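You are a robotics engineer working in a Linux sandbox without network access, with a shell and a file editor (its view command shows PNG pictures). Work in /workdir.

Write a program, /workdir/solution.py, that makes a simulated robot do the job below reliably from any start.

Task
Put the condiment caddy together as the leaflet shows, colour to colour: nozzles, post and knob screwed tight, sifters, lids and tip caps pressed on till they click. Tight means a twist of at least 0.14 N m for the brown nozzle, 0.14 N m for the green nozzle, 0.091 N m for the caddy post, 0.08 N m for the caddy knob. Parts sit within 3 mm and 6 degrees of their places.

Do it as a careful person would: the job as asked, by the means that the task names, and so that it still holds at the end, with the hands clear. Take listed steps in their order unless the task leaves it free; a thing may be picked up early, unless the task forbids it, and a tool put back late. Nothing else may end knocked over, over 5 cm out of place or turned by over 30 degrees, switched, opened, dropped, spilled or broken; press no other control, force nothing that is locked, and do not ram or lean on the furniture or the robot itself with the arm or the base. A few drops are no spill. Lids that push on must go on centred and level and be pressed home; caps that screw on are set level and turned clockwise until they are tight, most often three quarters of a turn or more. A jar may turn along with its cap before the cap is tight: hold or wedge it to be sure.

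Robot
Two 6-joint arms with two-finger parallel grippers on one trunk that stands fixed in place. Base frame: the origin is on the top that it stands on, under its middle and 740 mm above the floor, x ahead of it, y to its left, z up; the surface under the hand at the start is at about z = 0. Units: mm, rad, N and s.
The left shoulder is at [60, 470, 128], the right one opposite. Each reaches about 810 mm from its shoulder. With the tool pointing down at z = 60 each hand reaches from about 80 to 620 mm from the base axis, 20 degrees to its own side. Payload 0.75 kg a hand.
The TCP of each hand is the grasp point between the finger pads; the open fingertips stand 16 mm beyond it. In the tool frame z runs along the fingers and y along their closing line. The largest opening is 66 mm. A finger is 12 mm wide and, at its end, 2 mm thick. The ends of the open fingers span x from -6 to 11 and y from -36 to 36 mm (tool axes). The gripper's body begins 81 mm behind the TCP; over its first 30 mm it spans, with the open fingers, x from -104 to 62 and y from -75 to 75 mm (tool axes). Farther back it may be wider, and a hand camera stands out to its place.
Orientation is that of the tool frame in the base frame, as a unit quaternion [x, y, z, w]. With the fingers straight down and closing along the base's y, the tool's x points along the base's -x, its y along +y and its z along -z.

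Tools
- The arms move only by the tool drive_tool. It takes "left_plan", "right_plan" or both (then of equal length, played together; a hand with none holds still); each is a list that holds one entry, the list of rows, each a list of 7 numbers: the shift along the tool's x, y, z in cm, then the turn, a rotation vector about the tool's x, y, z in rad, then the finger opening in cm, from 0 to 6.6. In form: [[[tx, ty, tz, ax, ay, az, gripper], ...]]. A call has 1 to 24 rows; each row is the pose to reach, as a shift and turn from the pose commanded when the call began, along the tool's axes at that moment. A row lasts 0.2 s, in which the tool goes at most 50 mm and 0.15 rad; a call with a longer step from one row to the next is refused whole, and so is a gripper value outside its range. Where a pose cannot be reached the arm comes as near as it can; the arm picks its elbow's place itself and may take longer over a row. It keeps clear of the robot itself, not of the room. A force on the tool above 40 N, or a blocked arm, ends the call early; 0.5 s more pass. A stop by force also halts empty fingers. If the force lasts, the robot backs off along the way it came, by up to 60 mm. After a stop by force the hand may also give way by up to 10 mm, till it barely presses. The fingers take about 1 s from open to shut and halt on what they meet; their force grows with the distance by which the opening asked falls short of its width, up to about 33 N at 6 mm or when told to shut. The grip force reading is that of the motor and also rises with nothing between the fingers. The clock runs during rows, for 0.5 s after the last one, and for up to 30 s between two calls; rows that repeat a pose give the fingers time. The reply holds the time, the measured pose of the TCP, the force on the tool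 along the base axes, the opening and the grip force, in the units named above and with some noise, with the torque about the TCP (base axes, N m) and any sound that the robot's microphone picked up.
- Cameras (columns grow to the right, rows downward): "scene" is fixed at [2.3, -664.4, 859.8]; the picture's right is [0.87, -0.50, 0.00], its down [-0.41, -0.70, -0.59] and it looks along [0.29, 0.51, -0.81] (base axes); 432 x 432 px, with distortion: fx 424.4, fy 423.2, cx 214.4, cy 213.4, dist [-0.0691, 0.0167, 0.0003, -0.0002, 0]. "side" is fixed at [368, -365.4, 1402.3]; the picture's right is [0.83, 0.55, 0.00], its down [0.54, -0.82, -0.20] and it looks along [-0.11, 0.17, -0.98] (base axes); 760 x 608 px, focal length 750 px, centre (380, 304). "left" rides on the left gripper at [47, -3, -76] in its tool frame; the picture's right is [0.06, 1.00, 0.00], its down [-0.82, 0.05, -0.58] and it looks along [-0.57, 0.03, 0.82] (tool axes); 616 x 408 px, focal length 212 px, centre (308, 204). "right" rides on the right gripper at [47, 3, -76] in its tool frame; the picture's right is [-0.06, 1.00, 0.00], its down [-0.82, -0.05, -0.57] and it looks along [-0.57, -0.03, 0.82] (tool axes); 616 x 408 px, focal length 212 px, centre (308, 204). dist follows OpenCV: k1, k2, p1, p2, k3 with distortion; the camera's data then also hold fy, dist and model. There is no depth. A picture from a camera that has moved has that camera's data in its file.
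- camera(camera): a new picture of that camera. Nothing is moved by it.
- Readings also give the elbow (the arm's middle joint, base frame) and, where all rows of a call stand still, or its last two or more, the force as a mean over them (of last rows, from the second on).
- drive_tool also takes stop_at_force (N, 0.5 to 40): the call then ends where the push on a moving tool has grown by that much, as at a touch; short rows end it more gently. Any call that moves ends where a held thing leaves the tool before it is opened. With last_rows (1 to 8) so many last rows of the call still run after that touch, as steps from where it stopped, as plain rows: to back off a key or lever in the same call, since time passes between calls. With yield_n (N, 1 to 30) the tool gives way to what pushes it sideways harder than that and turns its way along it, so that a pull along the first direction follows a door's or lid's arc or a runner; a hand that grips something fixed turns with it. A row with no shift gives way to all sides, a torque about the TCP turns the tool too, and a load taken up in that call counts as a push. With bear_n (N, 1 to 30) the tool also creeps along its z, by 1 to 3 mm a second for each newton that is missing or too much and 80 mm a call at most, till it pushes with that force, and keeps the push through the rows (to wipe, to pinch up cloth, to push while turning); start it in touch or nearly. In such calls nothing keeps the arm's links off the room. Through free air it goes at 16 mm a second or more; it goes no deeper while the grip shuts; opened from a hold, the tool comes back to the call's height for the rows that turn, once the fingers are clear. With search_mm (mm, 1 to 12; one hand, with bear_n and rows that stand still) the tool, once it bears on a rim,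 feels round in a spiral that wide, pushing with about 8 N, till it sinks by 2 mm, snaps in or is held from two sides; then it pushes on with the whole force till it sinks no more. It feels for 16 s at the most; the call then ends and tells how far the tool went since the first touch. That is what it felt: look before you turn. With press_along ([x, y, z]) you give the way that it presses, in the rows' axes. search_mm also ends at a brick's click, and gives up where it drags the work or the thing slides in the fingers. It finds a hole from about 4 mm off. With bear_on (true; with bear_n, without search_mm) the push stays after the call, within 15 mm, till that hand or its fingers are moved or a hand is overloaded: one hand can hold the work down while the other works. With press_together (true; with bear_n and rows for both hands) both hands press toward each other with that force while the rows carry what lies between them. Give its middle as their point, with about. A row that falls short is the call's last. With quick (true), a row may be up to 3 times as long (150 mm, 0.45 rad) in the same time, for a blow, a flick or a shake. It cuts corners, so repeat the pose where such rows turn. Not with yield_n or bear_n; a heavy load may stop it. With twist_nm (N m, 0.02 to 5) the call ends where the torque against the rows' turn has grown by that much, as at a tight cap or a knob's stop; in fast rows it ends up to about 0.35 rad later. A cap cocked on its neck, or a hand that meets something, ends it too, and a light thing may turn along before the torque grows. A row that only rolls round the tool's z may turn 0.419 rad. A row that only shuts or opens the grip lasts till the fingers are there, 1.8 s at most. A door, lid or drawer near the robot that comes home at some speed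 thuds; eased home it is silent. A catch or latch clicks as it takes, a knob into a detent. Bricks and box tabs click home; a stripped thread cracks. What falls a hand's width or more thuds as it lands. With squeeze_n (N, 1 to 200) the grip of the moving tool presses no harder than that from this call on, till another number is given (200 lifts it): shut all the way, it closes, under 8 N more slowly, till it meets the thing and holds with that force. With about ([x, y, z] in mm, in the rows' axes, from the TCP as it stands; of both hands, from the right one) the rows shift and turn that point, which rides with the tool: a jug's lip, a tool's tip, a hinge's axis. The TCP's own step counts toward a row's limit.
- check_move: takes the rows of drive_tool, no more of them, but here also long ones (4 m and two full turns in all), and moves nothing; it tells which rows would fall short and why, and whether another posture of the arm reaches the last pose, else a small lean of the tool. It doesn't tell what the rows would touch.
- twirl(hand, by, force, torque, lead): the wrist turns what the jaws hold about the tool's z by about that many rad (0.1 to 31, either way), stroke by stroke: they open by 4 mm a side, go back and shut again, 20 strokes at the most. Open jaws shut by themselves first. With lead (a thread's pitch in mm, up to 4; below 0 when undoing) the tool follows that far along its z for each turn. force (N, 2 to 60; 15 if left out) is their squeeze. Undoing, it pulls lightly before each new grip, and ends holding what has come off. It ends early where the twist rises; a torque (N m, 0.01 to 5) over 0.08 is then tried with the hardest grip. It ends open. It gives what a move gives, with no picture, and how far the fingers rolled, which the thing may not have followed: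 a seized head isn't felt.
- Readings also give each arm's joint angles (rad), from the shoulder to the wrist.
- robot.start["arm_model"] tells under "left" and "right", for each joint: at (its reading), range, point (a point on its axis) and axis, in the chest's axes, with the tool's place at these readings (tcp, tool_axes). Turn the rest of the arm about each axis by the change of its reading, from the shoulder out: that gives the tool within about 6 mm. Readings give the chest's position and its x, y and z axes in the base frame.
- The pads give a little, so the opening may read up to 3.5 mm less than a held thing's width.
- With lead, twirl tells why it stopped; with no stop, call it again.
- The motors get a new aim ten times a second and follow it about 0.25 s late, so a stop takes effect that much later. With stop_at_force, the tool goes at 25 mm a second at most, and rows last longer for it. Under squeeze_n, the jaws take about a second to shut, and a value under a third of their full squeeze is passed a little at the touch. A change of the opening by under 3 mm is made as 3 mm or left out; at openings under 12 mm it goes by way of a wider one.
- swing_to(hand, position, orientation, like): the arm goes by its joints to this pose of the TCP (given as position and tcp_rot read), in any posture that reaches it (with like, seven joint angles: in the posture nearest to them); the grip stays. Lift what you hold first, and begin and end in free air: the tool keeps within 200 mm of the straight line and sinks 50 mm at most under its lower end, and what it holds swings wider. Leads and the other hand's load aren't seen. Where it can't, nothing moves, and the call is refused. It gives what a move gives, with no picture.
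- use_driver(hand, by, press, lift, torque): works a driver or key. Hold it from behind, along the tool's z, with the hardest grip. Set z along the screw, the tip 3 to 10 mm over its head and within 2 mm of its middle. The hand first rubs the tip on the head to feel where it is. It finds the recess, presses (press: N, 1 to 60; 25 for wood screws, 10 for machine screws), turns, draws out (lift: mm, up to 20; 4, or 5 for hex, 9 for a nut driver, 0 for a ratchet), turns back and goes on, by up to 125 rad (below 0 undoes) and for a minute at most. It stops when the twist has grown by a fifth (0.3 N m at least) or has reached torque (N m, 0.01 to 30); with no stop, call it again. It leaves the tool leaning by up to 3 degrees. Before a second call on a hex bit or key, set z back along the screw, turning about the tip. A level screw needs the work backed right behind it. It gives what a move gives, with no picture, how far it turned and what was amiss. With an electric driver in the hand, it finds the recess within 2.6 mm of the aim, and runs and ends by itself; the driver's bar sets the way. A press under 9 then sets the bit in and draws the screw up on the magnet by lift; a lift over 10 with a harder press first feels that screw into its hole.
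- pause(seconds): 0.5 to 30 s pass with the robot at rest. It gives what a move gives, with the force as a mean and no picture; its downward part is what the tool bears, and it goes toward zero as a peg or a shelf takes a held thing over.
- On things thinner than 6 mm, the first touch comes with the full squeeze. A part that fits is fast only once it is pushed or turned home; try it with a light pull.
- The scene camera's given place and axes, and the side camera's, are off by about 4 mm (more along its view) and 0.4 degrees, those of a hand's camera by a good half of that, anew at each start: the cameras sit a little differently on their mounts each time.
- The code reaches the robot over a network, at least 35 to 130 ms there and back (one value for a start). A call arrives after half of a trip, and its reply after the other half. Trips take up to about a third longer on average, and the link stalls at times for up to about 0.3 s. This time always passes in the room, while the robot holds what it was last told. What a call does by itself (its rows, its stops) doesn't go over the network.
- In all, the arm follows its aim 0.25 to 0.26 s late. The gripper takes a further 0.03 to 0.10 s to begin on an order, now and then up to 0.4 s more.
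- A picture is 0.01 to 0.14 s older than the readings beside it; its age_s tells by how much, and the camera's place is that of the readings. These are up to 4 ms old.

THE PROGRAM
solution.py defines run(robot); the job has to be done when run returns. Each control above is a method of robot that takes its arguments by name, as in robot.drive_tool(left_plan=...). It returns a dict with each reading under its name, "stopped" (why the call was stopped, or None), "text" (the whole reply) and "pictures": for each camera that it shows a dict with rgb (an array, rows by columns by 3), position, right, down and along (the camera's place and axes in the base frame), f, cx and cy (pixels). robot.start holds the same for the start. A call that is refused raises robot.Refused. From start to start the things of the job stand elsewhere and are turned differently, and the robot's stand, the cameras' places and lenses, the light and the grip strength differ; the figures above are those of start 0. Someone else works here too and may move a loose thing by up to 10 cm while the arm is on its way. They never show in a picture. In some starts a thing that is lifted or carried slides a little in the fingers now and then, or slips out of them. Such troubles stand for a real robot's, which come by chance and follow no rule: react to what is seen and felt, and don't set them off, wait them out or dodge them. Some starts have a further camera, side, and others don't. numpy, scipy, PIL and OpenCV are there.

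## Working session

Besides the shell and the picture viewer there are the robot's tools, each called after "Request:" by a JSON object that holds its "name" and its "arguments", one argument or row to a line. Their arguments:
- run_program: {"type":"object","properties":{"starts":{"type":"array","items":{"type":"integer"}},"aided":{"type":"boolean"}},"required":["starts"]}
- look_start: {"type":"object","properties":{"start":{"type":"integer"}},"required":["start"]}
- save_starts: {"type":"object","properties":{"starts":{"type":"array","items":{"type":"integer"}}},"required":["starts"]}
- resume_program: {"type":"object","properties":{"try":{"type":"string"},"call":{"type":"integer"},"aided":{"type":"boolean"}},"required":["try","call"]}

Start 0 reads:
t: 0.0
left_position: [324.1, 138.7, 213.1]
left_tcp_rot: [0.003, 1.0, 0.008, -0.007]
left_force: [1.1, 0.1, -0.3]
left_wrist_torque: [0.0, -0.01, 0.0]
left_gripper_width: 66.0
left_gripper_force: 0.1
left_joint angles: [0.897, 0.236, 0.0, 1.311, 0.002, 1.616, 0.89]
left_elbow: [140.1, 370.1, 406.1]
right_position: [328.0, -127.6, 244.6]
right_tcp_rot: [-0.004, 1.0, -0.008, -0.007]
right_force: [-0.7, 0.9, -0.8]
right_wrist_torque: [0.04, -0.03, -0.02]
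right_gripper_width: 66.0
right_gripper_force: 0.1
right_joint angles: [0.906, 0.29, 0.0, 1.127, 0.002, 1.747, 0.895]
right_elbow: [148.1, -358.1, 399.0]
chest position: [0.1, 0.0, 127.9]
chest axes: [[1.0, 0.0, 0.0], [0.0, 1.0, 0.0], [0.0, 0.0, 1.0]]
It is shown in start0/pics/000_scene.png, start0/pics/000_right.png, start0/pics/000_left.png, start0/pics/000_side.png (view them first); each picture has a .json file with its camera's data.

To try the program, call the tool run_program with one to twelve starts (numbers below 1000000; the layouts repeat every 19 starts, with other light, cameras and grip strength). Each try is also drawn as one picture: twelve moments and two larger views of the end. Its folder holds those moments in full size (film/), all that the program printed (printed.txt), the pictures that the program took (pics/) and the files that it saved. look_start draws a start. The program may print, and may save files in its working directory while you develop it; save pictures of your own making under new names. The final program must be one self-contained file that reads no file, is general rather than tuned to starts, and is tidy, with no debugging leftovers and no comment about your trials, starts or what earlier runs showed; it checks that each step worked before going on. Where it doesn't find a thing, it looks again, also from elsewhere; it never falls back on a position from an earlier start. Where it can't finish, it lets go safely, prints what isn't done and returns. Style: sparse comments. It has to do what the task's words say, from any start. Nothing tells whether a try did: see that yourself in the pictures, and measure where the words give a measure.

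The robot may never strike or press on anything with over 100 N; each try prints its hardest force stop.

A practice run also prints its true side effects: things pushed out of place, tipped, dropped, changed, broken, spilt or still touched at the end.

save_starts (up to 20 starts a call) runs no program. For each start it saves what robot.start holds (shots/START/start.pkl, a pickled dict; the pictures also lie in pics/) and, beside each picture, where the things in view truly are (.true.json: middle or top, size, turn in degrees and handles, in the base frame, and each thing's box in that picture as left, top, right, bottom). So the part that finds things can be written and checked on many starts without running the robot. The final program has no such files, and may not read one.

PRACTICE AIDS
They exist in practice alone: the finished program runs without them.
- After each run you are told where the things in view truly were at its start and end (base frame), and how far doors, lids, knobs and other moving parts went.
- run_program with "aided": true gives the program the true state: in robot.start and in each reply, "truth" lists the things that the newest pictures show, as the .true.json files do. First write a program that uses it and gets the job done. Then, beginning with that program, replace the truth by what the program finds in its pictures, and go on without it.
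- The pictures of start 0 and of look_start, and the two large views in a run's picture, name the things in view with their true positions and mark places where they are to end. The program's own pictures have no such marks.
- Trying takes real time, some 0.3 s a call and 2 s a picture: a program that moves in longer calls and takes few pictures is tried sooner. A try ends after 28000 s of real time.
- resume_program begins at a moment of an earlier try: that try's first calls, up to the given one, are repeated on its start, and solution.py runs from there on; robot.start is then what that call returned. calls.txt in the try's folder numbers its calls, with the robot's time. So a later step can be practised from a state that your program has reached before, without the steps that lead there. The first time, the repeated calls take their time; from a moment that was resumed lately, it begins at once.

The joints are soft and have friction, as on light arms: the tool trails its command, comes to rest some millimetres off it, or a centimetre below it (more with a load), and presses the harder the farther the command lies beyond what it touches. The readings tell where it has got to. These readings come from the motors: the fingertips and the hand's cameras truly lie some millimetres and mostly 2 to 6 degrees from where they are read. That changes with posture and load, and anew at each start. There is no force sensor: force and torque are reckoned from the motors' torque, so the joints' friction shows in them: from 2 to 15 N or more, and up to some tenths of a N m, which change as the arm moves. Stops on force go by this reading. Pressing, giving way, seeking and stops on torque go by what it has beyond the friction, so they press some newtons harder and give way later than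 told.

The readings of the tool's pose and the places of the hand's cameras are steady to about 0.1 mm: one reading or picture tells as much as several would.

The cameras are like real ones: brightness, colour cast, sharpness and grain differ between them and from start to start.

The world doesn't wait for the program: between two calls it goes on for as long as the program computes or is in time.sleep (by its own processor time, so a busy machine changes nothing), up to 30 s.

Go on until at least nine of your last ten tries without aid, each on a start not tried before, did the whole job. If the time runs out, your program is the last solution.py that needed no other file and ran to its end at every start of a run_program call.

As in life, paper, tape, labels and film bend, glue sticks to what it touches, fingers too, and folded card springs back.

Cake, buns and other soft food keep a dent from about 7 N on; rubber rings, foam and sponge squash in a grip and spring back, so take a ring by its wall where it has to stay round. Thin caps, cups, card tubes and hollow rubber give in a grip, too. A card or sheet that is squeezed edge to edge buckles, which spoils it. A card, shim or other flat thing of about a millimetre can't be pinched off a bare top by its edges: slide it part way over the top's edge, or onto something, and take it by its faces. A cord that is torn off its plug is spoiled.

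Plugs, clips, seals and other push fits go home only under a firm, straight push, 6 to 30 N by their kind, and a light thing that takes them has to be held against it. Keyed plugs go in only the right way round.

```bash
cd /workdir; ls -laR . | head -50; nproc; free -g; python3 -V; pip list 2>/dev/null | head -50
```

```text
.:
total 16
drwxr-xr-x  4 agent agent 4096 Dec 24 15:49 .
drwxr-xr-x 22 root  root  4096 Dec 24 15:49 ..
drwxr-xr-x  2 agent agent 4096 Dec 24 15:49 pics
drwxr-xr-x  3 agent agent 4096 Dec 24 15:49 start0

./pics:
total 8
drwxr-xr-x 2 agent agent 4096 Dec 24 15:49 .
drwxr-xr-x 4 agent agent 4096 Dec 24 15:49 ..

./start0:
total 12
drwxr-xr-x 3 agent agent 4096 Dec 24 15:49 .
drwxr-xr-x 4 agent agent 4096 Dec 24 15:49 ..
drwxr-xr-x 2 agent agent 4096 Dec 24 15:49 pics

./start0/pics:
total 1712
drwxr-xr-x 2 agent agent   4096 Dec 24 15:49 .
drwxr-xr-x 3 agent agent   4096 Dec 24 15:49 ..
-rw-r--r-- 1 agent agent    195 Jan  1  1970 000_left.json
-rw-r--r-- 1 agent agent 339285 Jan  1  1970 000_left.png
-rw-r--r-- 1 agent agent    198 Jan  1  1970 000_right.json
-rw-r--r-- 1 agent agent 347190 Jan  1  1970 000_right.png
-rw-r--r-- 1 agent agent    271 Jan  1  1970 000_scene.json
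-rw-r--r-- 1 agent agent 290385 Jan  1  1970 000_scene.png
-rw-r--r-- 1 agent agent    195 Jan  1  1970 000_side.json
-rw-r--r-- 1 agent agent 745633 Jan  1  1970 000_side.png
2
               total        used        free      shared  buff/cache   available
Mem:               3           0           3           0           0           3
Swap:              0           0           0
Python 3.13.15
```

View /workdir/start0/pics/000_scene.png

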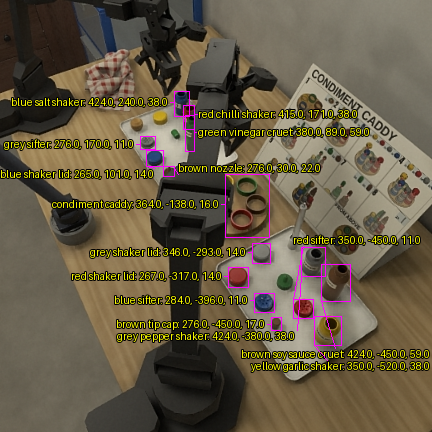

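View /workdir/start0/pics/000_right.png

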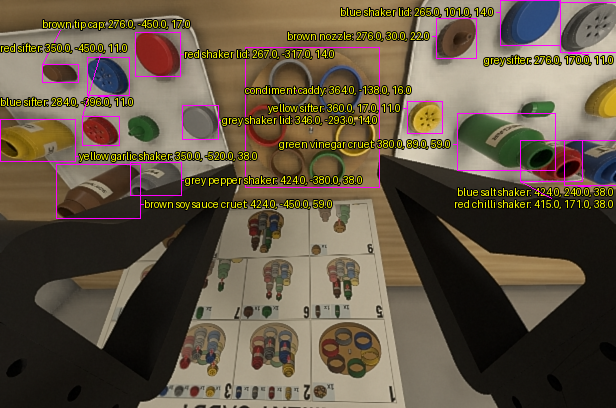

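View /workdir/start0/pics/000_left.png

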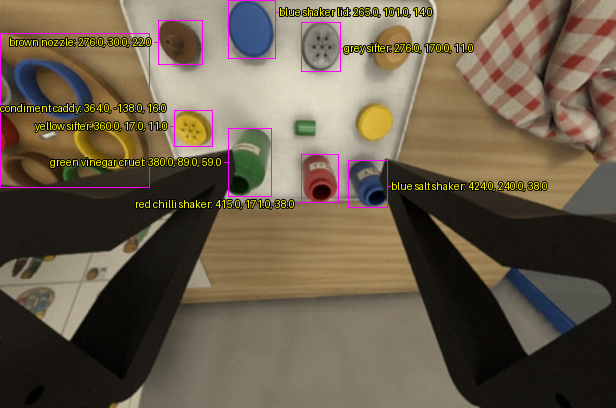

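View /workdir/start0/pics/000_side.png

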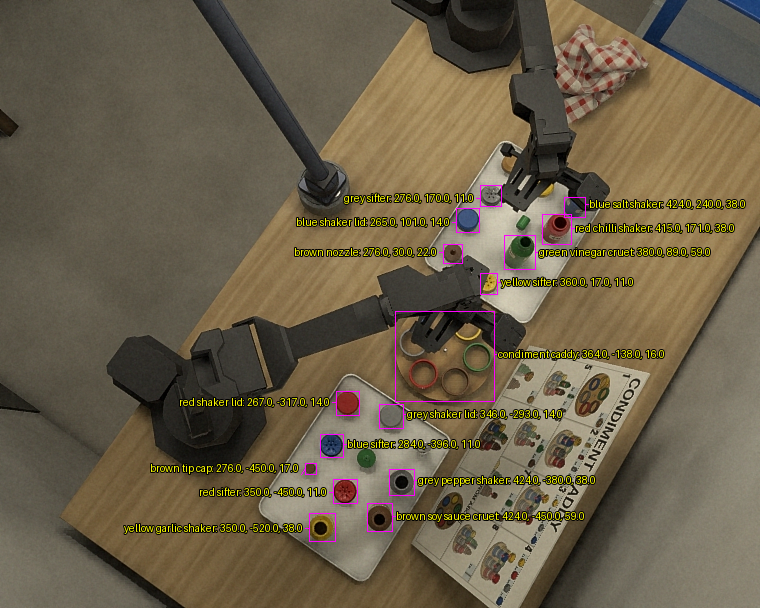

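Request:
{"name": "save_starts", "arguments": {
  "starts": [0,1,2,3,4,5,6,7,8,9,10,11,12,13,14,15,16,17,18]
}}

```text
shots/0: start.pkl, pics/000_scene.true.json, pics/000_right.true.json, pics/000_left.true.json, pics/000_side.true.json
shots/1: start.pkl, pics/000_scene.true.json, pics/000_right.true.json, pics/000_left.true.json, pics/000_side.true.json
shots/2: start.pkl, pics/000_scene.true.json, pics/000_right.true.json, pics/000_left.true.json, pics/000_side.true.json
shots/3: start.pkl, pics/000_scene.true.json, pics/000_right.true.json, pics/000_left.true.json, pics/000_side.true.json
shots/4: start.pkl, pics/000_scene.true.json, pics/000_right.true.json, pics/000_left.true.json, pics/000_side.true.json
shots/5: start.pkl, pics/000_scene.true.json, pics/000_right.true.json, pics/000_left.true.json, pics/000_side.true.json
shots/6: start.pkl, pics/000_scene.true.json, pics/000_right.true.json, pics/000_left.true.json, pics/000_side.true.json
shots/7: start.pkl, pics/000_scene.true.json, pics/000_right.true.json, pics/000_left.true.json, pics/000_side.true.json
shots/8: start.pkl, pics/000_scene.true.json, pics/000_right.true.json, pics/000_left.true.json, pics/000_side.true.json
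shots/9: start.pkl, pics/000_scene.true.json, pics/000_right.true.json, pics/000_left.true.json, pics/000_side.true.json
shots/10: start.pkl, pics/000_scene.true.json, pics/000_right.true.json, pics/000_left.true.json, pics/000_side.true.json
shots/11: start.pkl, pics/000_scene.true.json, pics/000_right.true.json, pics/000_left.true.json, pics/000_side.true.json
shots/12: start.pkl, pics/000_scene.true.json, pics/000_right.true.json, pics/000_left.true.json, pics/000_side.true.json
shots/13: start.pkl, pics/000_scene.true.json, pics/000_right.true.json, pics/000_left.true.json, pics/000_side.true.json
shots/14: start.pkl, pics/000_scene.true.json, pics/000_right.true.json, pics/000_left.true.json, pics/000_side.true.json
shots/15: start.pkl, pics/000_scene.true.json, pics/000_right.true.json, pics/000_left.true.json, pics/000_side.true.json
shots/16: start.pkl, pics/000_scene.true.json, pics/000_right.true.json, pics/000_left.true.json, pics/000_side.true.json
shots/17: start.pkl, pics/000_scene.true.json, pics/000_right.true.json, pics/000_left.true.json, pics/000_side.true.json
shots/18: start.pkl, pics/000_scene.true.json, pics/000_right.true.json, pics/000_left.true.json, pics/000_side.true.json
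```

```bash
cd /workdir; cat start0/pics/*.json; python3 -c "
import numpy, scipy, PIL, cv2; print(numpy.__version__, scipy.__version__, PIL.__version__, cv2.__version__)"; python3 -c "import matplotlib; print(matplotlib.__version__)"; python3 -c "import torch"; python3 -c "import sklearn"; which gcc g++ cc clang
```

```text
{"position": [278.7, 134.7, 290.3], "right": [-0.0525, 0.9985, 0.0178], "down": [0.8254, 0.0334, 0.5637], "along": [0.5622, 0.0442, -0.8258], "f": 212.3, "cx": 308.0, "cy": 204.0, "age_s": 0.052}{"position": [281.8, -124.2, 319.6], "right": [0.0514, 0.9985, -0.0168], "down": [0.8256, -0.0329, 0.5633], "along": [0.5619, -0.0428, -0.8261], "f": 212.3, "cx": 308.0, "cy": 204.0, "age_s": 0.043}{"position": [2.3, -664.4, 859.8], "right": [0.866, -0.5001, 0.0], "down": [-0.4054, -0.702, -0.5856], "along": [0.2929, 0.5071, -0.8106], "f": 424.4, "cx": 214.4, "cy": 213.4, "fy": 423.2, "dist": [-0.0691, 0.0167, 0.0003, -0.0002, 0], "model": "radial", "age_s": 0.062}{"position": [368.0, -365.4, 1402.3], "right": [0.8344, 0.5512, 0.0], "down": [0.5403, -0.8179, -0.1978], "along": [-0.109, 0.1651, -0.9802], "f": 749.6, "cx": 380.0, "cy": 304.0, "age_s": 0.072}2.3.5 1.16.1 12.3.0 4.12.0
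Traceback (most recent call last):
  File "<string>", line 1, in <module>
    import matplotlib; print(matplotlib.__version__)
    ^^^^^^^^^^^^^^^^^
ModuleNotFoundError: No module named 'matplotlib'
Traceback (most recent call last):
  File "<string>", line 1, in <module>
    import torch
ModuleNotFoundError: No module named 'torch'
Traceback (most recent call last):
  File "<string>", line 1, in <module>
    import sklearn
ModuleNotFoundError: No module named 'sklearn'
which: no gcc in (/usr/local/sbin:/usr/local/bin:/usr/sbin:/usr/bin:/sbin:/bin)
which: no g++ in (/usr/local/sbin:/usr/local/bin:/usr/sbin:/usr/bin:/sbin:/bin)
which: no cc in (/usr/local/sbin:/usr/local/bin:/usr/sbin:/usr/bin:/sbin:/bin)
which: no clang in (/usr/local/sbin:/usr/local/bin:/usr/sbin:/usr/bin:/sbin:/bin)
```

```bash
cd /workdir; ls -la shots/0 shots/0/pics; cat shots/0/pics/000_side.true.json; echo; python3 -c "
import pickle
s=pickle.load(open('shots/0/start.pkl','rb'))
for k,v in s.items():
    if k=='pictures':
        for c,p in v.items():
            print(c,{a:(b.shape if a=='rgb' else b) for a,b in p.items()})
    else: print(k,':',repr(v))
"
```

```text
shots/0:
total 3392
drwxr-xr-x  3 agent agent    4096 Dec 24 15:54 .
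drwxr-xr-x 21 agent agent    4096 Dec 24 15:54 ..
drwxr-xr-x  2 agent agent    4096 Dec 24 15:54 pics
-rw-r--r--  1 agent agent 3459242 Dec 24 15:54 start.pkl

shots/0/pics:
total 1724
drwxr-xr-x 2 agent agent   4096 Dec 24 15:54 .
drwxr-xr-x 3 agent agent   4096 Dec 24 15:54 ..
-rw-r--r-- 1 agent agent    195 Jan  1  1970 000_left.json
-rw-r--r-- 1 agent agent 342763 Jan  1  1970 000_left.png
-rw-r--r-- 1 agent agent   2516 Jan  1  1970 000_left.true.json
-rw-r--r-- 1 agent agent    198 Jan  1  1970 000_right.json
-rw-r--r-- 1 agent agent 336401 Jan  1  1970 000_right.png
-rw-r--r-- 1 agent agent   2735 Jan  1  1970 000_right.true.json
-rw-r--r-- 1 agent agent    271 Jan  1  1970 000_scene.json
-rw-r--r-- 1 agent agent 276888 Jan  1  1970 000_scene.png
-rw-r--r-- 1 agent agent   2728 Jan  1  1970 000_scene.true.json
-rw-r--r-- 1 agent agent    195 Jan  1  1970 000_side.json
-rw-r--r-- 1 agent agent 759574 Jan  1  1970 000_side.png
-rw-r--r-- 1 agent agent   2758 Jan  1  1970 000_side.true.json
{"time_s": 0.0, "things": [{"name": "condiment caddy", "centre": [364.0, -138.0, 16.0], "size": [184.0, 184.0, 32.0], "yaw": -100.0, "tilt": 0, "foot_top_z": [0.0, 32.0], "box": [395, 311, 494, 401]}, {"name": "blue salt shaker", "centre": [424.0, 240.0, 38.0], "size": [42.0, 42.0, 68.0], "yaw": -102.0, "tilt": 0, "foot_top_z": [4.0, 72.0], "box": [564, 197, 585, 217]}, {"name": "grey pepper shaker", "centre": [424.0, -380.0, 38.0], "size": [42.0, 42.0, 68.0], "yaw": -78.0, "tilt": 0, "foot_top_z": [4.0, 72.0], "box": [389, 469, 414, 495]}, {"name": "brown soy sauce cruet", "centre": [424.0, -450.0, 59.0], "size": [42.0, 42.0, 110.0], "yaw": -114.0, "tilt": 0, "foot_top_z": [4.0, 114.0], "box": [367, 503, 392, 531]}, {"name": "red chilli shaker", "centre": [415.0, 171.0, 38.0], "size":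 [42.0, 42.0, 68.0], "yaw": -122.0, "tilt": 0, "foot_top_z": [4.0, 72.0], "box": [542, 214, 571, 244]}, {"name": "yellow garlic shaker", "centre": [350.0, -520.0, 38.0], "size": [42.0, 42.0, 68.0], "yaw": -78.0, "tilt": 0, "foot_top_z": [4.0, 72.0], "box": [309, 513, 335, 541]}, {"name": "green vinegar cruet", "centre": [380.0, 89.0, 59.0], "size": [42.0, 42.0, 110.0], "yaw": 111.0, "tilt": 0, "foot_top_z": [4.0, 114.0], "box": [504, 235, 535, 269]}, {"name": "blue sifter", "centre": [284.0, -396.0, 11.0], "size": [41.0, 41.0, 14.0], "yaw": 34.0, "tilt": 0, "foot_top_z": [4.0, 18.0], "box": [320, 434, 343, 457]}, {"name": "blue shaker lid", "centre": [265.0, 101.0, 14.0], "size": [43.0, 43.0, 20.0], "yaw": -26.0, "tilt": 0, "foot_top_z": [4.0, 24.0], "box": [456, 208, 479, 232]}, {"name": "grey sifter", "centre": [276.0, 170.0, 11.0], "size": [41.0, 41.0, 14.0], "yaw": 90.0, "tilt": 0, "foot_top_z": [4.0, 18.0], "box": [480, 185, 501, 206]}, {"name": "grey shaker lid", "centre": [346.0, -293.0, 14.0], "size": [43.0, 43.0, 20.0], "yaw": 167.0, "tilt": 0, "foot_top_z": [4.0, 24.0], "box": [379, 404, 403, 428]}, {"name": "brown nozzle", "centre": [276.0, 30.0, 22.0], "size": [34.0, 34.0, 35.0], "yaw": 90.0, "tilt": 0, "foot_top_z": [4.0, 39.0], "box": [443, 244, 462, 263]}, {"name": "brown tip cap", "centre": [276.0, -450.0, 17.0], "size": [19.0, 19.0, 25.0], "yaw": 90.0, "tilt": 0, "foot_top_z": [4.0, 29.0], "box": [305, 463, 316, 474]}, {"name": "red sifter", "centre": [350.0, -450.0, 11.0], "size": [41.0, 41.0, 14.0], "yaw": 90.0, "tilt": 0, "foot_top_z": [4.0, 18.0], "box": [333, 479, 357, 503]}, {"name": "red shaker lid", "centre": [267.0, -317.0, 14.0], "size": [43.0, 43.0, 20.0], "yaw": 165.0, "tilt": 0, "foot_top_z": [4.0, 24.0], "box": [336, 391, 359, 415]}, {"name":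 "yellow sifter", "centre": [360.0, 17.0, 11.0], "size": [41.0, 41.0, 14.0], "yaw": 141.0, "tilt": 0, "foot_top_z": [4.0, 18.0], "box": [480, 273, 497, 294]}]}
stopped : None
text : 't: 0.0\nleft_position: [324.1, 138.7, 213.1]\nleft_tcp_rot: [0.003, 1.0, 0.008, -0.007]\nleft_force: [1.1, 0.1, -0.3]\nleft_wrist_torque: [0.0, -0.01, 0.0]\nleft_gripper_width: 66.0\nleft_gripper_force: 0.1\nleft_joint angles: [0.897, 0.236, 0.0, 1.311, 0.002, 1.616, 0.89]\nleft_elbow: [140.1, 370.1, 406.1]\nright_position: [328.0, -127.6, 244.6]\nright_tcp_rot: [-0.004, 1.0, -0.008, -0.007]\nright_force: [-0.7, 0.9, -0.8]\nright_wrist_torque: [0.04, -0.03, -0.02]\nright_gripper_width: 66.0\nright_gripper_force: 0.1\nright_joint angles: [0.906, 0.29, 0.0, 1.127, 0.002, 1.747, 0.895]\nright_elbow: [148.1, -358.1, 399.0]\nchest position: [0.1, 0.0, 127.9]\nchest axes: [[1.0, 0.0, 0.0], [0.0, 1.0, 0.0], [0.0, 0.0, 1.0]]'
t : 0.0
left_position : [324.1, 138.7, 213.1]
left_tcp_rot : [0.003, 1.0, 0.008, -0.007]
left_force : [1.1, 0.1, -0.3]
left_wrist_torque : [0.0, -0.01, 0.0]
left_gripper_width : 66.0
left_gripper_force : 0.1
left_joint angles : [0.897, 0.236, 0.0, 1.311, 0.002, 1.616, 0.89]
left_elbow : [140.1, 370.1, 406.1]
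right_position : [328.0, -127.6, 244.6]
right_tcp_rot : [-0.004, 1.0, -0.008, -0.007]
right_force : [-0.7, 0.9, -0.8]
right_wrist_torque : [0.04, -0.03, -0.02]
right_gripper_width : 66.0
right_gripper_force : 0.1
right_joint angles : [0.906, 0.29, 0.0, 1.127, 0.002, 1.747, 0.895]
right_elbow : [148.1, -358.1, 399.0]
chest position : [0.1, 0.0, 127.9]
chest axes : [[1.0, 0.0, 0.0], [0.0, 1.0, 0.0], [0.0, 0.0, 1.0]]
scene {'position': array([   2.3, -664.4,  859.8]), 'right': array([ 0.866 , -0.5001,  0.    ]), 'down': array([-0.4054, -0.702 , -0.5856]), 'along': array([ 0.2929,  0.5071, -0.8106]), 'f': 424.4, 'cx': 214.4, 'cy': 213.4, 'fy': 423.2, 'dist': array([-0.0691,  0.0167,  0.0003, -0.0002,  0.    ]), 'model': 'radial', 'age_s': 0.062, 'rgb': (432, 432, 3)}
right {'position': array([ 281.8, -124.2,  319.6]), 'right': array([ 0.0514,  0.9985, -0.0168]), 'down': array([ 0.8256, -0.0329,  0.5633]), 'along': array([ 0.5619, -0.0428, -0.8261]), 'f': 212.3, 'cx': 308.0, 'cy': 204.0, 'age_s': 0.043, 'rgb': (408, 616, 3)}
left {'position': array([278.7, 134.7, 290.3]), 'right': array([-0.0525,  0.9985,  0.0178]), 'down': array([0.8254, 0.0334, 0.5637]), 'along': array([ 0.5622,  0.0442, -0.8258]), 'f': 212.3, 'cx': 308.0, 'cy': 204.0, 'age_s': 0.052, 'rgb': (408, 616, 3)}
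side {'position': array([ 368. , -365.4, 1402.3]), 'right': array([0.8344, 0.5512, 0.    ]), 'down': array([ 0.5403, -0.8179, -0.1978]), 'along': array([-0.109 ,  0.1651, -0.9802]), 'f': 749.6, 'cx': 380.0, 'cy': 304.0, 'age_s': 0.072, 'rgb': (608, 760, 3)}
arm_model : {'left': {'at': [0.89727, 0.23632, 0.0, 1.31092, 0.00105, 1.61617, 0.89047], 'range': [[-3.05433, 3.05433], [-1.81514, 1.22173], [0.0, 0.0], [0.03491, 3.10669], [-3.05433, 3.05433], [-1.8326, 2.19911], [-3.05433, 3.05433]], 'point': [[60.0, 470.0, -48.0], [60.0, 470.0, 0.0], [60.0, 470.0, 0.0], [139.9, 369.9, 277.8], [264.6, 213.6, 282.5], [327.0, 135.4, 284.9], [325.5, 137.1, 180.1]], 'axis': [[0.0, 0.0, -1.0], [0.7817, 0.6237, 0.0], [0.0, 0.0, 0.0], [0.7817, 0.6237, 0.0], [-0.6235, 0.7814, -0.0237], [0.7817, 0.6237, -0.0011], [0.0144, -0.0164, 0.9998]], 'slides': [False, False, False, False, False, False, False], 'tcp': [324.2, 138.7, 85.2], 'tool_axes': [[-0.9999, 0.0059, 0.0137], [0.0061, 0.9998, 0.0163], [-0.0137, 0.0163, -0.9998]]}, 'right': {'at': [0.90583, 0.28955, 0.0, 1.12801, 0.00175, 1.74638, 0.8957], 'range': [[-3.05433, 3.05433], [-1.81514, 1.22173], [0.0, 0.0], [0.03491, 3.10669], [-3.05433, 3.05433], [-1.8326, 2.19911], [-3.05433, 3.05433]], 'point': [[60.0, -470.0, -48.0], [60.0, -470.0, 0.0], [60.0, -470.0, 0.0], [148.1, -357.7, 270.5], [270.1, -202.2, 301.1], [331.0, -124.4, 316.3], [329.5, -126.1, 211.6]], 'axis': [[0.0, 0.0, 1.0], [-0.7869, 0.6171, 0.0], [0.0, 0.0, 0.0], [-0.7869, 0.6171, 0.0], [0.6099, 0.7777, 0.1526], [-0.787, 0.6169, 0.0017], [-0.0151, -0.0165, -0.9998]], 'slides': [False, False, False, False, False, False, False], 'tcp': [328.1, -127.7, 116.6], 'tool_axes': [[-0.9999, -0.0094, 0.0144], [-0.0096, 0.9998, -0.0164], [-0.0143, -0.0165, -0.9998]]}}
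```

```bash
cd /workdir; python3 -c "
import pickle, json, glob
for i in range(19):
    s=pickle.load(open(f'shots/{i}/start.pkl','rb'))
    print('=====',i, s['left_position'], s['right_position'], {c:(p['rgb'].shape[:2], round(p['f']), p['position'].round().tolist()) for c,p in s['pictures'].items()})
    th={}
    for f in glob.glob(f'shots/{i}/pics/*.true.json'):
        for t in json.load(open(f))['things']:
            th[t['name']]=t
    for n in sorted(th):
        t=th[n]
        if i<4 or n.startswith('cond') or n.startswith('caddy'): print('  ',n,t['centre'],t['size'],t['yaw'],t['tilt'],t['foot_top_z'],{k:v for k,v in t.items() if k not in ('name','centre','size','yaw','tilt','foot_top_z','box')})
    print('   n',len(th), s['left_joint angles'], s['right_joint angles'], s['arm_model']['left']['point'][0], s['chest position'])
"
```

```text
===== 0 [324.1, 138.7, 213.1] [328.0, -127.6, 244.6] {'scene': ((432, 432), 424, [2.0, -664.0, 860.0]), 'right': ((408, 616), 212, [282.0, -124.0, 320.0]), 'left': ((408, 616), 212, [279.0, 135.0, 290.0]), 'side': ((608, 760), 750, [368.0, -365.0, 1402.0])}
   blue salt shaker [424.0, 240.0, 38.0] [42.0, 42.0, 68.0] -102.0 0 [4.0, 72.0] {}
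   blue shaker lid [265.0, 101.0, 14.0] [43.0, 43.0, 20.0] -26.0 0 [4.0, 24.0] {}
   blue sifter [284.0, -396.0, 11.0] [41.0, 41.0, 14.0] 34.0 0 [4.0, 18.0] {}
   brown nozzle [276.0, 30.0, 22.0] [34.0, 34.0, 35.0] 90.0 0 [4.0, 39.0] {}
   brown soy sauce cruet [424.0, -450.0, 59.0] [42.0, 42.0, 110.0] -114.0 0 [4.0, 114.0] {}
   brown tip cap [276.0, -450.0, 17.0] [19.0, 19.0, 25.0] 90.0 0 [4.0, 29.0] {}
   condiment caddy [364.0, -138.0, 16.0] [184.0, 184.0, 32.0] -100.0 0 [0.0, 32.0] {}
   green vinegar cruet [380.0, 89.0, 59.0] [42.0, 42.0, 110.0] 111.0 0 [4.0, 114.0] {}
   grey pepper shaker [424.0, -380.0, 38.0] [42.0, 42.0, 68.0] -78.0 0 [4.0, 72.0] {}
   grey shaker lid [346.0, -293.0, 14.0] [43.0, 43.0, 20.0] 167.0 0 [4.0, 24.0] {}
   grey sifter [276.0, 170.0, 11.0] [41.0, 41.0, 14.0] 90.0 0 [4.0, 18.0] {}
   red chilli shaker [415.0, 171.0, 38.0] [42.0, 42.0, 68.0] -122.0 0 [4.0, 72.0] {}
   red shaker lid [267.0, -317.0, 14.0] [43.0, 43.0, 20.0] 165.0 0 [4.0, 24.0] {}
   red sifter [350.0, -450.0, 11.0] [41.0, 41.0, 14.0] 90.0 0 [4.0, 18.0] {}
   yellow garlic shaker [350.0, -520.0, 38.0] [42.0, 42.0, 68.0] -78.0 0 [4.0, 72.0] {}
   yellow sifter [360.0, 17.0, 11.0] [41.0, 41.0, 14.0] 141.0 0 [4.0, 18.0] {}
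   n 16 [0.897, 0.236, 0.0, 1.311, 0.002, 1.616, 0.89] [0.906, 0.29, 0.0, 1.127, 0.002, 1.747, 0.895] [60.0, 470.0, -48.0] [0.1, 0.0, 127.9]
===== 1 [341.2, 467.6, 240.2] [394.9, -469.5, 202.3] {'scene': ((432, 432), 355, [-140.0, 415.0, 954.0]), 'right': ((408, 616), 212, [349.0, -467.0, 278.0]), 'left': ((408, 616), 212, [296.0, 464.0, 317.0]), 'side': ((608, 760), 634, [405.0, -115.0, 1111.0])}
   blue salt shaker [374.0, 440.0, 38.0] [42.0, 42.0, 68.0] -102.0 0 [4.0, 72.0] {}
   blue shaker lid [384.0, 373.0, 14.0] [43.0, 43.0, 20.0] -29.0 0 [4.0, 24.0] {}
   blue sifter [226.0, -180.0, 11.0] [41.0, 41.0, 14.0] 90.0 0 [4.0, 18.0] {}
   brown nozzle [249.0, 227.0, 22.0] [34.0, 34.0, 35.0] -70.0 0 [4.0, 39.0] {}
   brown soy sauce cruet [374.0, -250.0, 59.0] [42.0, 42.0, 110.0] -114.0 0 [4.0, 114.0] {}
   brown tip cap [226.0, -250.0, 17.0] [19.0, 19.0, 25.0] 90.0 0 [4.0, 29.0] {}
   condiment caddy [256.0, 48.0, 16.0] [184.0, 184.0, 32.0] 93.0 0 [0.0, 32.0] {}
   green vinegar cruet [374.0, 300.0, 59.0] [42.0, 42.0, 110.0] -66.0 0 [4.0, 114.0] {}
   grey pepper shaker [374.0, -180.0, 38.0] [42.0, 42.0, 68.0] -78.0 0 [4.0, 72.0] {}
   grey shaker lid [300.0, -110.0, 14.0] [43.0, 43.0, 20.0] 90.0 0 [4.0, 24.0] {}
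   grey sifter [226.0, 370.0, 11.0] [41.0, 41.0, 14.0] 90.0 0 [4.0, 18.0] {}
   red chilli shaker [293.0, 348.0, 38.0] [42.0, 42.0, 68.0] -173.0 0 [4.0, 72.0] {}
   red shaker lid [211.0, -98.0, 14.0] [43.0, 43.0, 20.0] 4.0 0 [4.0, 24.0] {}
   red sifter [300.0, -250.0, 11.0] [41.0, 41.0, 14.0] 90.0 0 [4.0, 18.0] {}
   yellow garlic shaker [300.0, -320.0, 38.0] [42.0, 42.0, 68.0] -78.0 0 [4.0, 72.0] {}
   yellow sifter [357.0, 227.0, 11.0] [41.0, 41.0, 14.0] 148.0 0 [4.0, 18.0] {}
   n 16 [0.009, -0.246, 0.0, 1.796, -0.002, 1.609, 0.009] [0.0, -0.065, 0.0, 1.733, 0.002, 1.492, -0.005] [60.0, 470.0, -48.0] [-0.1, -0.1, 128.1]
===== 2 [367.2, 199.1, 213.0] [323.0, -140.4, 213.1] {'scene': ((432, 432), 538, [-408.0, 646.0, 876.0]), 'right': ((408, 616), 212, [277.0, -136.0, 288.0]), 'left': ((408, 616), 212, [321.0, 195.0, 290.0]), 'side': ((608, 760), 645, [23.0, 49.0, 1024.0])}
   blue salt shaker [424.0, 240.0, 38.0] [42.0, 42.0, 68.0] -102.0 0 [4.0, 72.0] {}
   blue shaker lid [276.0, 100.0, 14.0] [43.0, 43.0, 20.0] 90.0 0 [4.0, 24.0] {}
   blue sifter [294.0, -372.0, 11.0] [41.0, 41.0, 14.0] 116.0 0 [4.0, 18.0] {}
   brown nozzle [288.0, 10.0, 22.0] [34.0, 34.0, 35.0] -128.0 0 [4.0, 39.0] {}
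   brown soy sauce cruet [424.0, -450.0, 59.0] [42.0, 42.0, 110.0] -114.0 0 [4.0, 114.0] {}
   brown tip cap [284.0, -440.0, 13.0] [19.0, 19.0, 25.0] 89.0 89 [4.0, 23.0] {}
   condiment caddy [332.0, -151.0, 16.0] [184.0, 184.0, 32.0] -94.0 0 [0.0, 32.0] {}
   green vinegar cruet [424.0, 100.0, 59.0] [42.0, 42.0, 110.0] -66.0 0 [4.0, 114.0] {}
   grey pepper shaker [424.0, -380.0, 38.0] [42.0, 42.0, 68.0] -78.0 0 [4.0, 72.0] {}
   grey shaker lid [338.0, -295.0, 14.0] [43.0, 43.0, 20.0] -58.0 0 [4.0, 24.0] {}
   grey sifter [276.0, 170.0, 11.0] [41.0, 41.0, 14.0] 90.0 0 [4.0, 18.0] {}
   red chilli shaker [419.0, 176.0, 38.0] [42.0, 42.0, 68.0] -99.0 0 [4.0, 72.0] {}
   red shaker lid [270.0, -291.0, 14.0] [43.0, 43.0, 20.0] -103.0 0 [4.0, 24.0] {}
   red sifter [333.0, -449.0, 11.0] [41.0, 41.0, 14.0] 98.0 0 [4.0, 18.0] {}
   yellow garlic shaker [350.0, -520.0, 38.0] [42.0, 42.0, 68.0] -78.0 0 [4.0, 72.0] {}
   yellow sifter [350.0, 100.0, 11.0] [41.0, 41.0, 14.0] 90.0 0 [4.0, 18.0] {}
   n 16 [0.723, 0.188, 0.0, 1.381, 0.0, 1.599, 0.721] [0.897, 0.229, 0.0, 1.323, 0.002, 1.613, 0.887] [60.0, 470.0, -48.0] [-0.1, 0.1, 128.1]
===== 3 [333.9, 113.6, 212.4] [322.1, -142.7, 213.3] {'scene': ((432, 432), 419, [-28.0, -638.0, 861.0]), 'right': ((408, 616), 212, [276.0, -140.0, 289.0]), 'left': ((408, 616), 212, [288.0, 110.0, 289.0]), 'side': ((608, 760), 637, [-19.0, 69.0, 1002.0])}
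   blue salt shaker [424.0, 240.0, 38.0] [42.0, 42.0, 68.0] -102.0 0 [4.0, 72.0] {}
   blue shaker lid [331.0, 90.0, 14.0] [43.0, 43.0, 20.0] 18.0 0 [4.0, 24.0] {}
   blue sifter [276.0, -380.0, 11.0] [41.0, 41.0, 14.0] 90.0 0 [4.0, 18.0] {}
   brown nozzle [254.0, 30.0, 22.0] [34.0, 34.0, 35.0] -169.0 0 [4.0, 39.0] {}
   brown soy sauce cruet [424.0, -450.0, 59.0] [42.0, 42.0, 110.0] -114.0 0 [4.0, 114.0] {}
   brown tip cap [276.0, -450.0, 17.0] [19.0, 19.0, 25.0] 90.0 0 [4.0, 29.0] {}
   condiment caddy [338.0, -138.0, 16.0] [184.0, 184.0, 32.0] -95.0 0 [0.0, 32.0] {}
   green vinegar cruet [424.0, 100.0, 59.0] [42.0, 42.0, 110.0] -66.0 0 [4.0, 114.0] {}
   grey pepper shaker [424.0, -380.0, 38.0] [42.0, 42.0, 68.0] -78.0 0 [4.0, 72.0] {}
   grey shaker lid [376.0, -295.0, 14.0] [43.0, 43.0, 20.0] 162.0 0 [4.0, 24.0] {}
   grey sifter [276.0, 170.0, 11.0] [41.0, 41.0, 14.0] 90.0 0 [4.0, 18.0] {}
   red chilli shaker [375.0, 171.0, 38.0] [42.0, 42.0, 68.0] 91.0 0 [4.0, 72.0] {}
   red shaker lid [259.0, -295.0, 14.0] [43.0, 43.0, 20.0] -25.0 0 [4.0, 24.0] {}
   red sifter [350.0, -450.0, 11.0] [41.0, 41.0, 14.0] 90.0 0 [4.0, 18.0] {}
   yellow garlic shaker [350.0, -520.0, 38.0] [42.0, 42.0, 68.0] -78.0 0 [4.0, 72.0] {}
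   yellow sifter [401.0, 18.0, 11.0] [41.0, 41.0, 14.0] -53.0 0 [4.0, 18.0] {}
   n 16 [0.916, 0.335, 0.0, 1.169, 0.0, 1.662, 0.909] [0.895, 0.218, 0.0, 1.335, 0.002, 1.607, 0.887] [60.0, 470.0, -48.0] [-0.1, -0.2, 128.0]
===== 4 [321.2, 148.7, 284.1] [268.7, -104.3, 264.2] {'scene': ((432, 432), 421, [489.0, 602.0, 623.0]), 'right': ((408, 616), 212, [223.0, -101.0, 339.0]), 'left': ((408, 616), 212, [275.0, 145.0, 361.0]), 'side': ((608, 760), 835, [-400.0, 1091.0, 1035.0])}
   condiment caddy [337.0, -127.0, 16.0] [184.0, 184.0, 32.0] -90.0 0 [0.0, 32.0] {}
   n 16 [0.888, 0.239, 0.0, 1.068, 0.0, 1.857, 0.885] [1.052, 0.248, 0.0, 1.122, 0.002, 1.794, 1.044] [60.0, 470.0, -48.0] [0.0, 0.0, 128.1]
===== 5 [307.9, 406.9, 252.4] [395.1, -469.4, 202.6] {'scene': ((432, 432), 408, [48.0, -509.0, 942.0]), 'right': ((408, 616), 212, [349.0, -466.0, 278.0]), 'left': ((408, 616), 212, [263.0, 403.0, 330.0]), 'side': ((608, 760), 642, [52.0, 190.0, 1056.0])}
   condiment caddy [364.0, -2.0, 16.0] [184.0, 184.0, 32.0] -91.0 0 [0.0, 32.0] {}
   n 16 [0.25, -0.326, 0.0, 1.827, 0.0, 1.66, 0.25] [0.0, -0.065, 0.0, 1.733, 0.002, 1.492, 0.0] [60.0, 470.0, -48.0] [0.0, -0.1, 128.0]
===== 6 [374.5, 391.1, 280.7] [285.3, -30.1, 263.2] {'scene': ((432, 432), 538, [-270.0, 1232.0, 1148.0]), 'right': ((408, 616), 212, [239.0, -26.0, 338.0]), 'left': ((408, 616), 212, [330.0, 388.0, 358.0]), 'side': ((608, 760), 653, [318.0, 30.0, 1076.0])}
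   condiment caddy [347.0, 3.0, 16.0] [184.0, 184.0, 32.0] -86.0 0 [0.0, 32.0] {}
   n 16 [0.246, -0.091, 0.0, 1.501, -0.002, 1.751, 0.248] [1.096, 0.658, 0.0, 0.452, 0.002, 2.058, 1.086] [60.0, 470.0, -48.0] [-0.1, 0.0, 128.1]
===== 7 [283.6, 412.0, 345.7] [286.8, 3.0, 211.3] {'scene': ((432, 432), 392, [510.0, 720.0, 704.0]), 'right': ((408, 616), 212, [240.0, 7.0, 286.0]), 'left': ((408, 616), 212, [238.0, 408.0, 423.0]), 'side': ((608, 760), 835, [-136.0, 274.0, 1358.0])}
   condiment caddy [296.0, 58.0, 16.0] [184.0, 184.0, 32.0] -95.0 0 [0.0, 32.0] {}
   n 16 [0.255, -0.337, 0.0, 1.517, 0.0, 1.979, 0.257] [1.122, 0.749, 0.0, 0.471, 0.002, 1.948, 1.114] [60.0, 470.0, -48.0] [-0.2, -0.1, 127.9]
===== 8 [378.0, 177.2, 212.9] [334.8, -106.9, 212.7] {'scene': ((432, 432), 371, [-238.0, -659.0, 704.0]), 'right': ((408, 616), 212, [289.0, -104.0, 288.0]), 'left': ((408, 616), 212, [332.0, 174.0, 290.0]), 'side': ((608, 760), 685, [35.0, -61.0, 1042.0])}
   condiment caddy [339.0, -145.0, 16.0] [184.0, 184.0, 32.0] -91.0 0 [0.0, 32.0] {}
   n 16 [0.745, 0.269, 0.0, 1.265, 0.0, 1.63, 0.74] [0.923, 0.356, 0.0, 1.134, 0.002, 1.672, 0.913] [60.0, 470.0, -48.0] [0.1, -0.0, 127.9]
===== 9 [331.0, 121.6, 213.5] [321.7, -143.3, 214.6] {'scene': ((432, 432), 401, [518.0, 491.0, 761.0]), 'right': ((408, 616), 212, [276.0, -139.0, 290.0]), 'left': ((408, 616), 212, [285.0, 117.0, 290.0]), 'side': ((608, 760), 835, [-249.0, 527.0, 482.0])}
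   condiment caddy [316.0, -148.0, 16.0] [184.0, 184.0, 32.0] -8.0 0 [0.0, 32.0] {}
   n 16 [0.909, 0.304, 0.0, 1.211, 0.0, 1.651, 0.904] [0.895, 0.218, 0.0, 1.332, 0.0, 1.613, 0.888] [60.0, 470.0, -48.0] [0.1, 0.1, 127.9]
===== 10 [298.3, 380.0, 265.5] [287.1, -3.3, 212.2] {'scene': ((432, 432), 363, [-131.0, 374.0, 894.0]), 'right': ((408, 616), 212, [241.0, 0.0, 287.0]), 'left': ((408, 616), 212, [253.0, 377.0, 343.0]), 'side': ((608, 760), 620, [391.0, -28.0, 1066.0])}
   condiment caddy [292.0, 7.0, 16.0] [184.0, 184.0, 32.0] -82.0 0 [0.0, 32.0] {}
   n 16 [0.363, -0.325, 0.0, 1.782, 0.0, 1.703, 0.363] [1.117, 0.695, 0.0, 0.564, 0.003, 1.906, 1.107] [60.0, 470.0, -48.0] [-0.1, 0.1, 128.0]
===== 11 [290.0, 440.8, 290.6] [394.5, -470.3, 202.1] {'scene': ((432, 432), 407, [-44.0, 541.0, 885.0]), 'right': ((408, 616), 212, [349.0, -468.0, 278.0]), 'left': ((408, 616), 212, [244.0, 438.0, 368.0]), 'side': ((608, 760), 814, [-123.0, -196.0, 1400.0])}
   condiment caddy [355.0, 50.0, 16.0] [184.0, 184.0, 32.0] -90.0 0 [0.0, 32.0] {}
   n 16 [0.127, -0.386, 0.0, 1.749, -0.002, 1.798, 0.126] [0.002, -0.065, 0.0, 1.735, -0.002, 1.492, -0.003] [60.0, 470.0, -48.0] [0.2, -0.1, 128.0]
===== 12 [303.0, 183.2, 256.0] [277.7, -71.3, 212.6] {'scene': ((432, 432), 466, [-122.0, 282.0, 836.0]), 'right': ((408, 616), 212, [231.0, -68.0, 288.0]), 'left': ((408, 616), 212, [257.0, 179.0, 333.0]), 'side': ((608, 760), 720, [612.0, -259.0, 1004.0])}
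   condiment caddy [341.0, -147.0, 16.0] [184.0, 184.0, 32.0] -91.0 0 [0.0, 32.0] {}
   n 16 [0.867, 0.077, 0.0, 1.384, 0.002, 1.703, 0.864] [1.07, 0.353, 0.0, 1.14, 0.002, 1.67, 1.059] [60.0, 470.0, -48.0] [-0.0, 0.0, 128.1]
===== 13 [323.0, 142.2, 213.4] [313.5, -161.2, 270.7] {'scene': ((432, 432), 368, [-102.0, 254.0, 897.0]), 'right': ((408, 616), 212, [267.0, -158.0, 346.0]), 'left': ((408, 616), 212, [277.0, 139.0, 290.0]), 'side': ((608, 760), 532, [316.0, -232.0, 1070.0])}
   condiment caddy [373.0, -148.0, 16.0] [184.0, 184.0, 32.0] -90.0 0 [0.0, 32.0] {}
   n 16 [0.895, 0.223, 0.0, 1.328, 0.0, 1.613, 0.888] [0.883, 0.168, 0.0, 1.215, 0.002, 1.78, 0.878] [60.0, 470.0, -48.0] [0.0, 0.2, 127.9]
===== 14 [308.5, 404.5, 252.1] [286.8, 4.5, 212.2] {'scene': ((432, 432), 538, [-507.0, 1151.0, 1177.0]), 'right': ((408, 616), 212, [241.0, 8.0, 287.0]), 'left': ((408, 616), 212, [263.0, 402.0, 329.0]), 'side': ((608, 760), 726, [526.0, -33.0, 1015.0])}
   condiment caddy [290.0, 73.0, 16.0] [184.0, 184.0, 32.0] -87.0 0 [0.0, 32.0] {}
   n 16 [0.26, -0.321, 0.0, 1.826, -0.002, 1.658, 0.26] [1.124, 0.766, 0.0, 0.433, 0.002, 1.965, 1.115] [60.0, 470.0, -48.0] [-0.1, -0.1, 127.9]
===== 15 [328.0, 131.2, 213.7] [329.3, -123.5, 213.9] {'scene': ((432, 432), 357, [-106.0, 339.0, 846.0]), 'right': ((408, 616), 212, [283.0, -120.0, 289.0]), 'left': ((408, 616), 212, [282.0, 127.0, 290.0]), 'side': ((608, 760), 670, [-46.0, -659.0, 846.0])}
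   condiment caddy [321.0, -143.0, 16.0] [184.0, 184.0, 32.0] 87.0 0 [0.0, 32.0] {}
   n 16 [0.902, 0.269, 0.0, 1.264, 0.002, 1.634, 0.895] [0.909, 0.29, 0.0, 1.23, 0.0, 1.641, 0.901] [60.0, 470.0, -48.0] [0.0, 0.0, 128.1]
===== 16 [279.3, 367.2, 323.6] [395.1, -469.3, 202.2] {'scene': ((432, 432), 432, [558.0, -458.0, 945.0]), 'right': ((408, 616), 212, [349.0, -467.0, 278.0]), 'left': ((408, 616), 212, [233.0, 364.0, 400.0]), 'side': ((608, 760), 705, [-76.0, 129.0, 1067.0])}
   condiment caddy [309.0, 60.0, 16.0] [184.0, 184.0, 32.0] -81.0 0 [0.0, 32.0] {}
   n 16 [0.44, -0.328, 0.0, 1.587, -0.002, 1.901, 0.436] [0.003, -0.065, 0.0, 1.733, -0.002, 1.492, -0.005] [60.0, 470.0, -48.0] [0.1, -0.1, 127.9]
===== 17 [287.7, 305.0, 305.9] [394.4, -470.3, 202.5] {'scene': ((432, 432), 405, [-210.0, -501.0, 818.0]), 'right': ((408, 616), 212, [349.0, -468.0, 278.0]), 'left': ((408, 616), 212, [242.0, 302.0, 383.0]), 'side': ((608, 760), 596, [54.0, -20.0, 1084.0])}
   condiment caddy [365.0, 9.0, 16.0] [184.0, 184.0, 32.0] -96.0 0 [0.0, 32.0] {}
   n 16 [0.628, -0.218, 0.0, 1.546, 0.0, 1.831, 0.625] [-0.003, -0.066, 0.0, 1.733, 0.005, 1.492, 0.0] [60.0, 470.0, -48.0] [-0.0, -0.0, 128.1]
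===== 18 [311.5, 168.1, 270.2] [328.6, -126.5, 248.7] {'scene': ((432, 432), 431, [-266.0, 377.0, 678.0]), 'right': ((408, 616), 212, [283.0, -123.0, 324.0]), 'left': ((408, 616), 212, [265.0, 164.0, 347.0]), 'side': ((608, 760), 835, [494.0, -212.0, 1403.0])}
   condiment caddy [337.0, -133.0, 16.0] [184.0, 184.0, 32.0] -94.0 0 [0.0, 32.0] {}
   n 16 [0.876, 0.145, 0.0, 1.244, 0.0, 1.773, 0.873] [0.908, 0.297, 0.0, 1.105, 0.0, 1.763, 0.901] [60.0, 470.0, -48.0] [-0.0, -0.0, 128.1]
```

```bash
cd /workdir; mkdir -p v; python3 -c "
import cv2, numpy as np
ims=[cv2.imread(f'shots/{i}/pics/000_scene.png') for i in range(19)]
ims=[cv2.resize(m,(432,432)) for m in ims]
ims.append(ims[0]*0)
cv2.imwrite('v/a.png',np.vstack([np.hstack(ims[r*4:r*4+4]) for r in range(3)]))
cv2.imwrite('v/b.png',np.vstack([np.hstack(ims[r*4:r*4+4]) for r in range(3,5)]))
"
```

```text
(no output)
```

View /workdir/v/a.png

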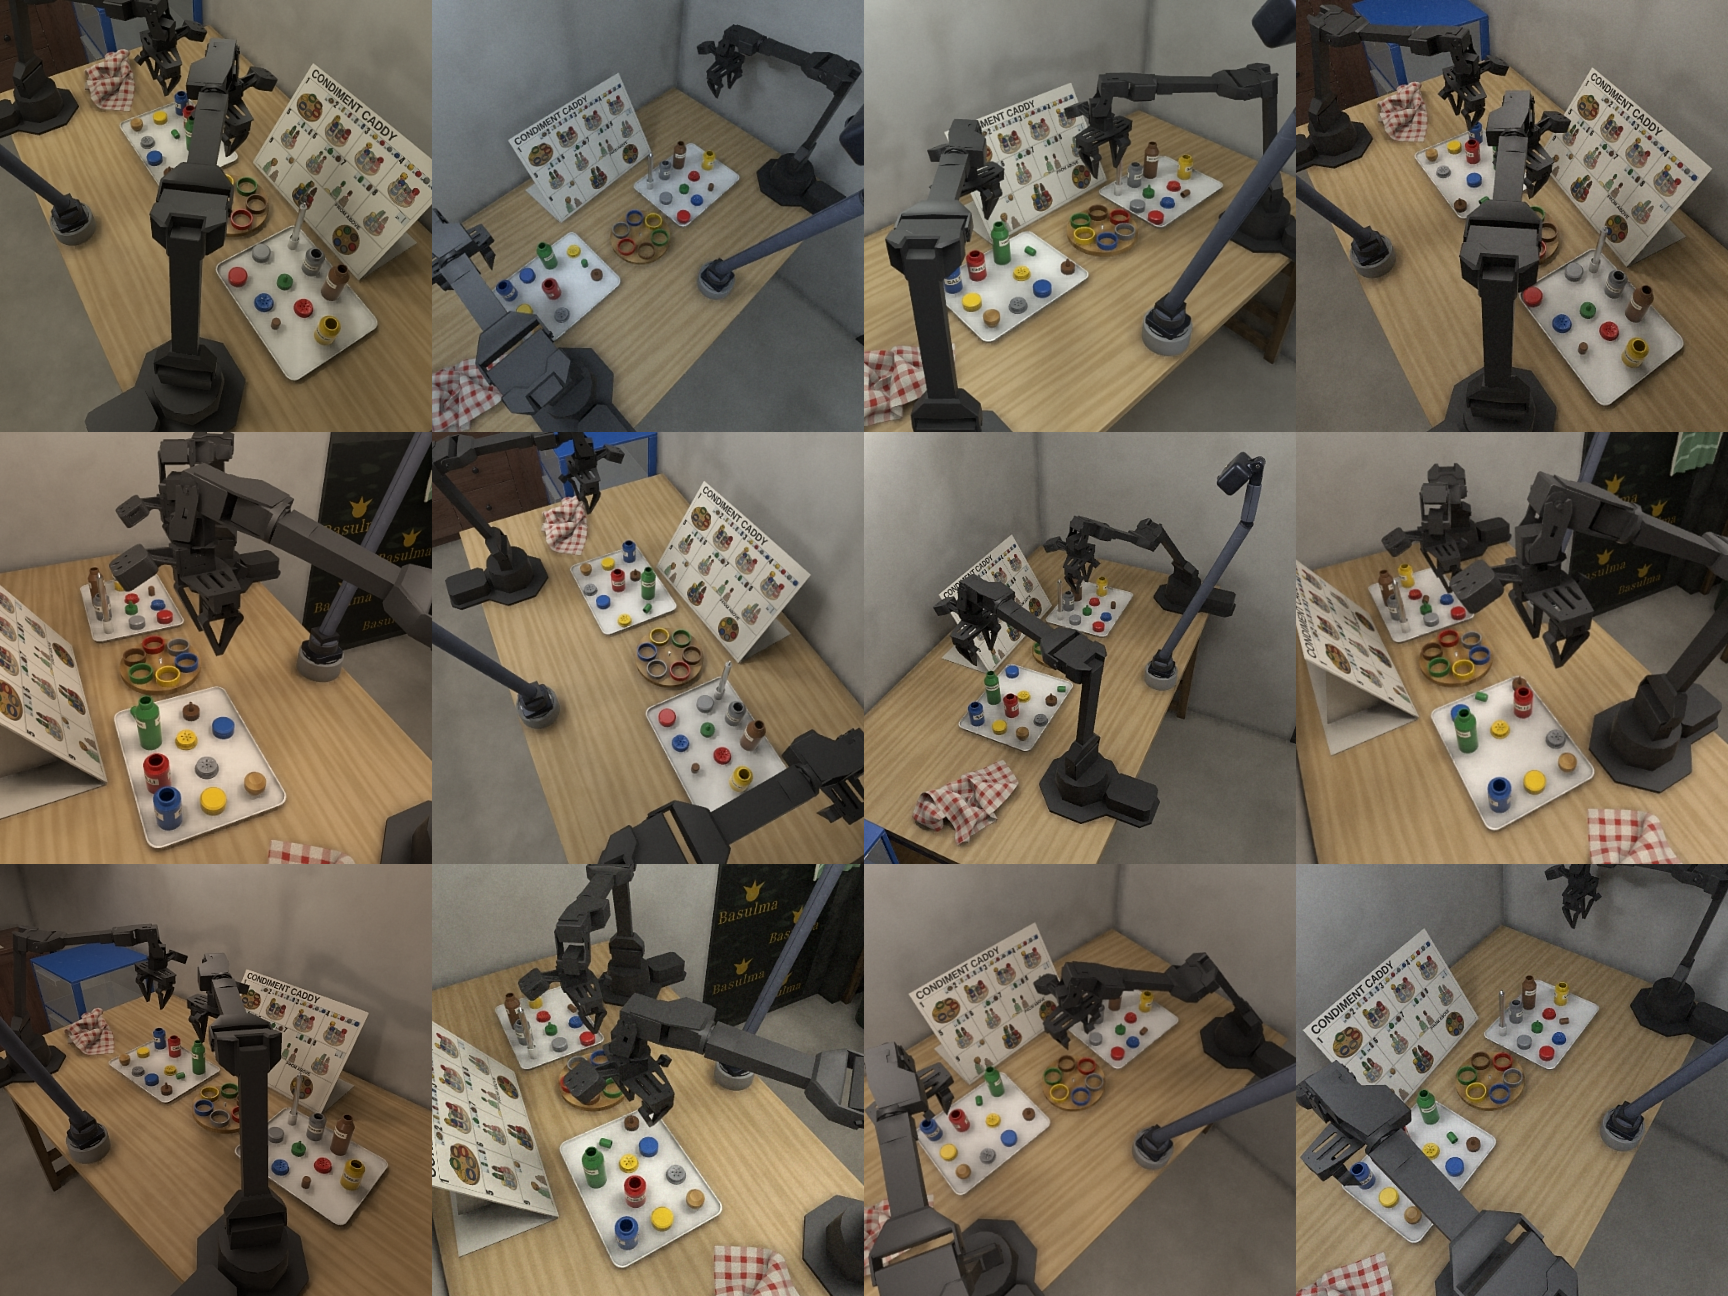

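```bash
cd /workdir; python3 -c "
import cv2, numpy as np
m=cv2.imread('shots/0/pics/000_right.png'); cv2.imwrite('v/c.png',cv2.resize(m,None,fx=2.5,fy=2.5,interpolation=cv2.INTER_CUBIC))
m=cv2.imread('shots/0/pics/000_left.png'); cv2.imwrite('v/d.png',cv2.resize(m,None,fx=2.5,fy=2.5,interpolation=cv2.INTER_CUBIC))
"
```

```text
(no output)
```

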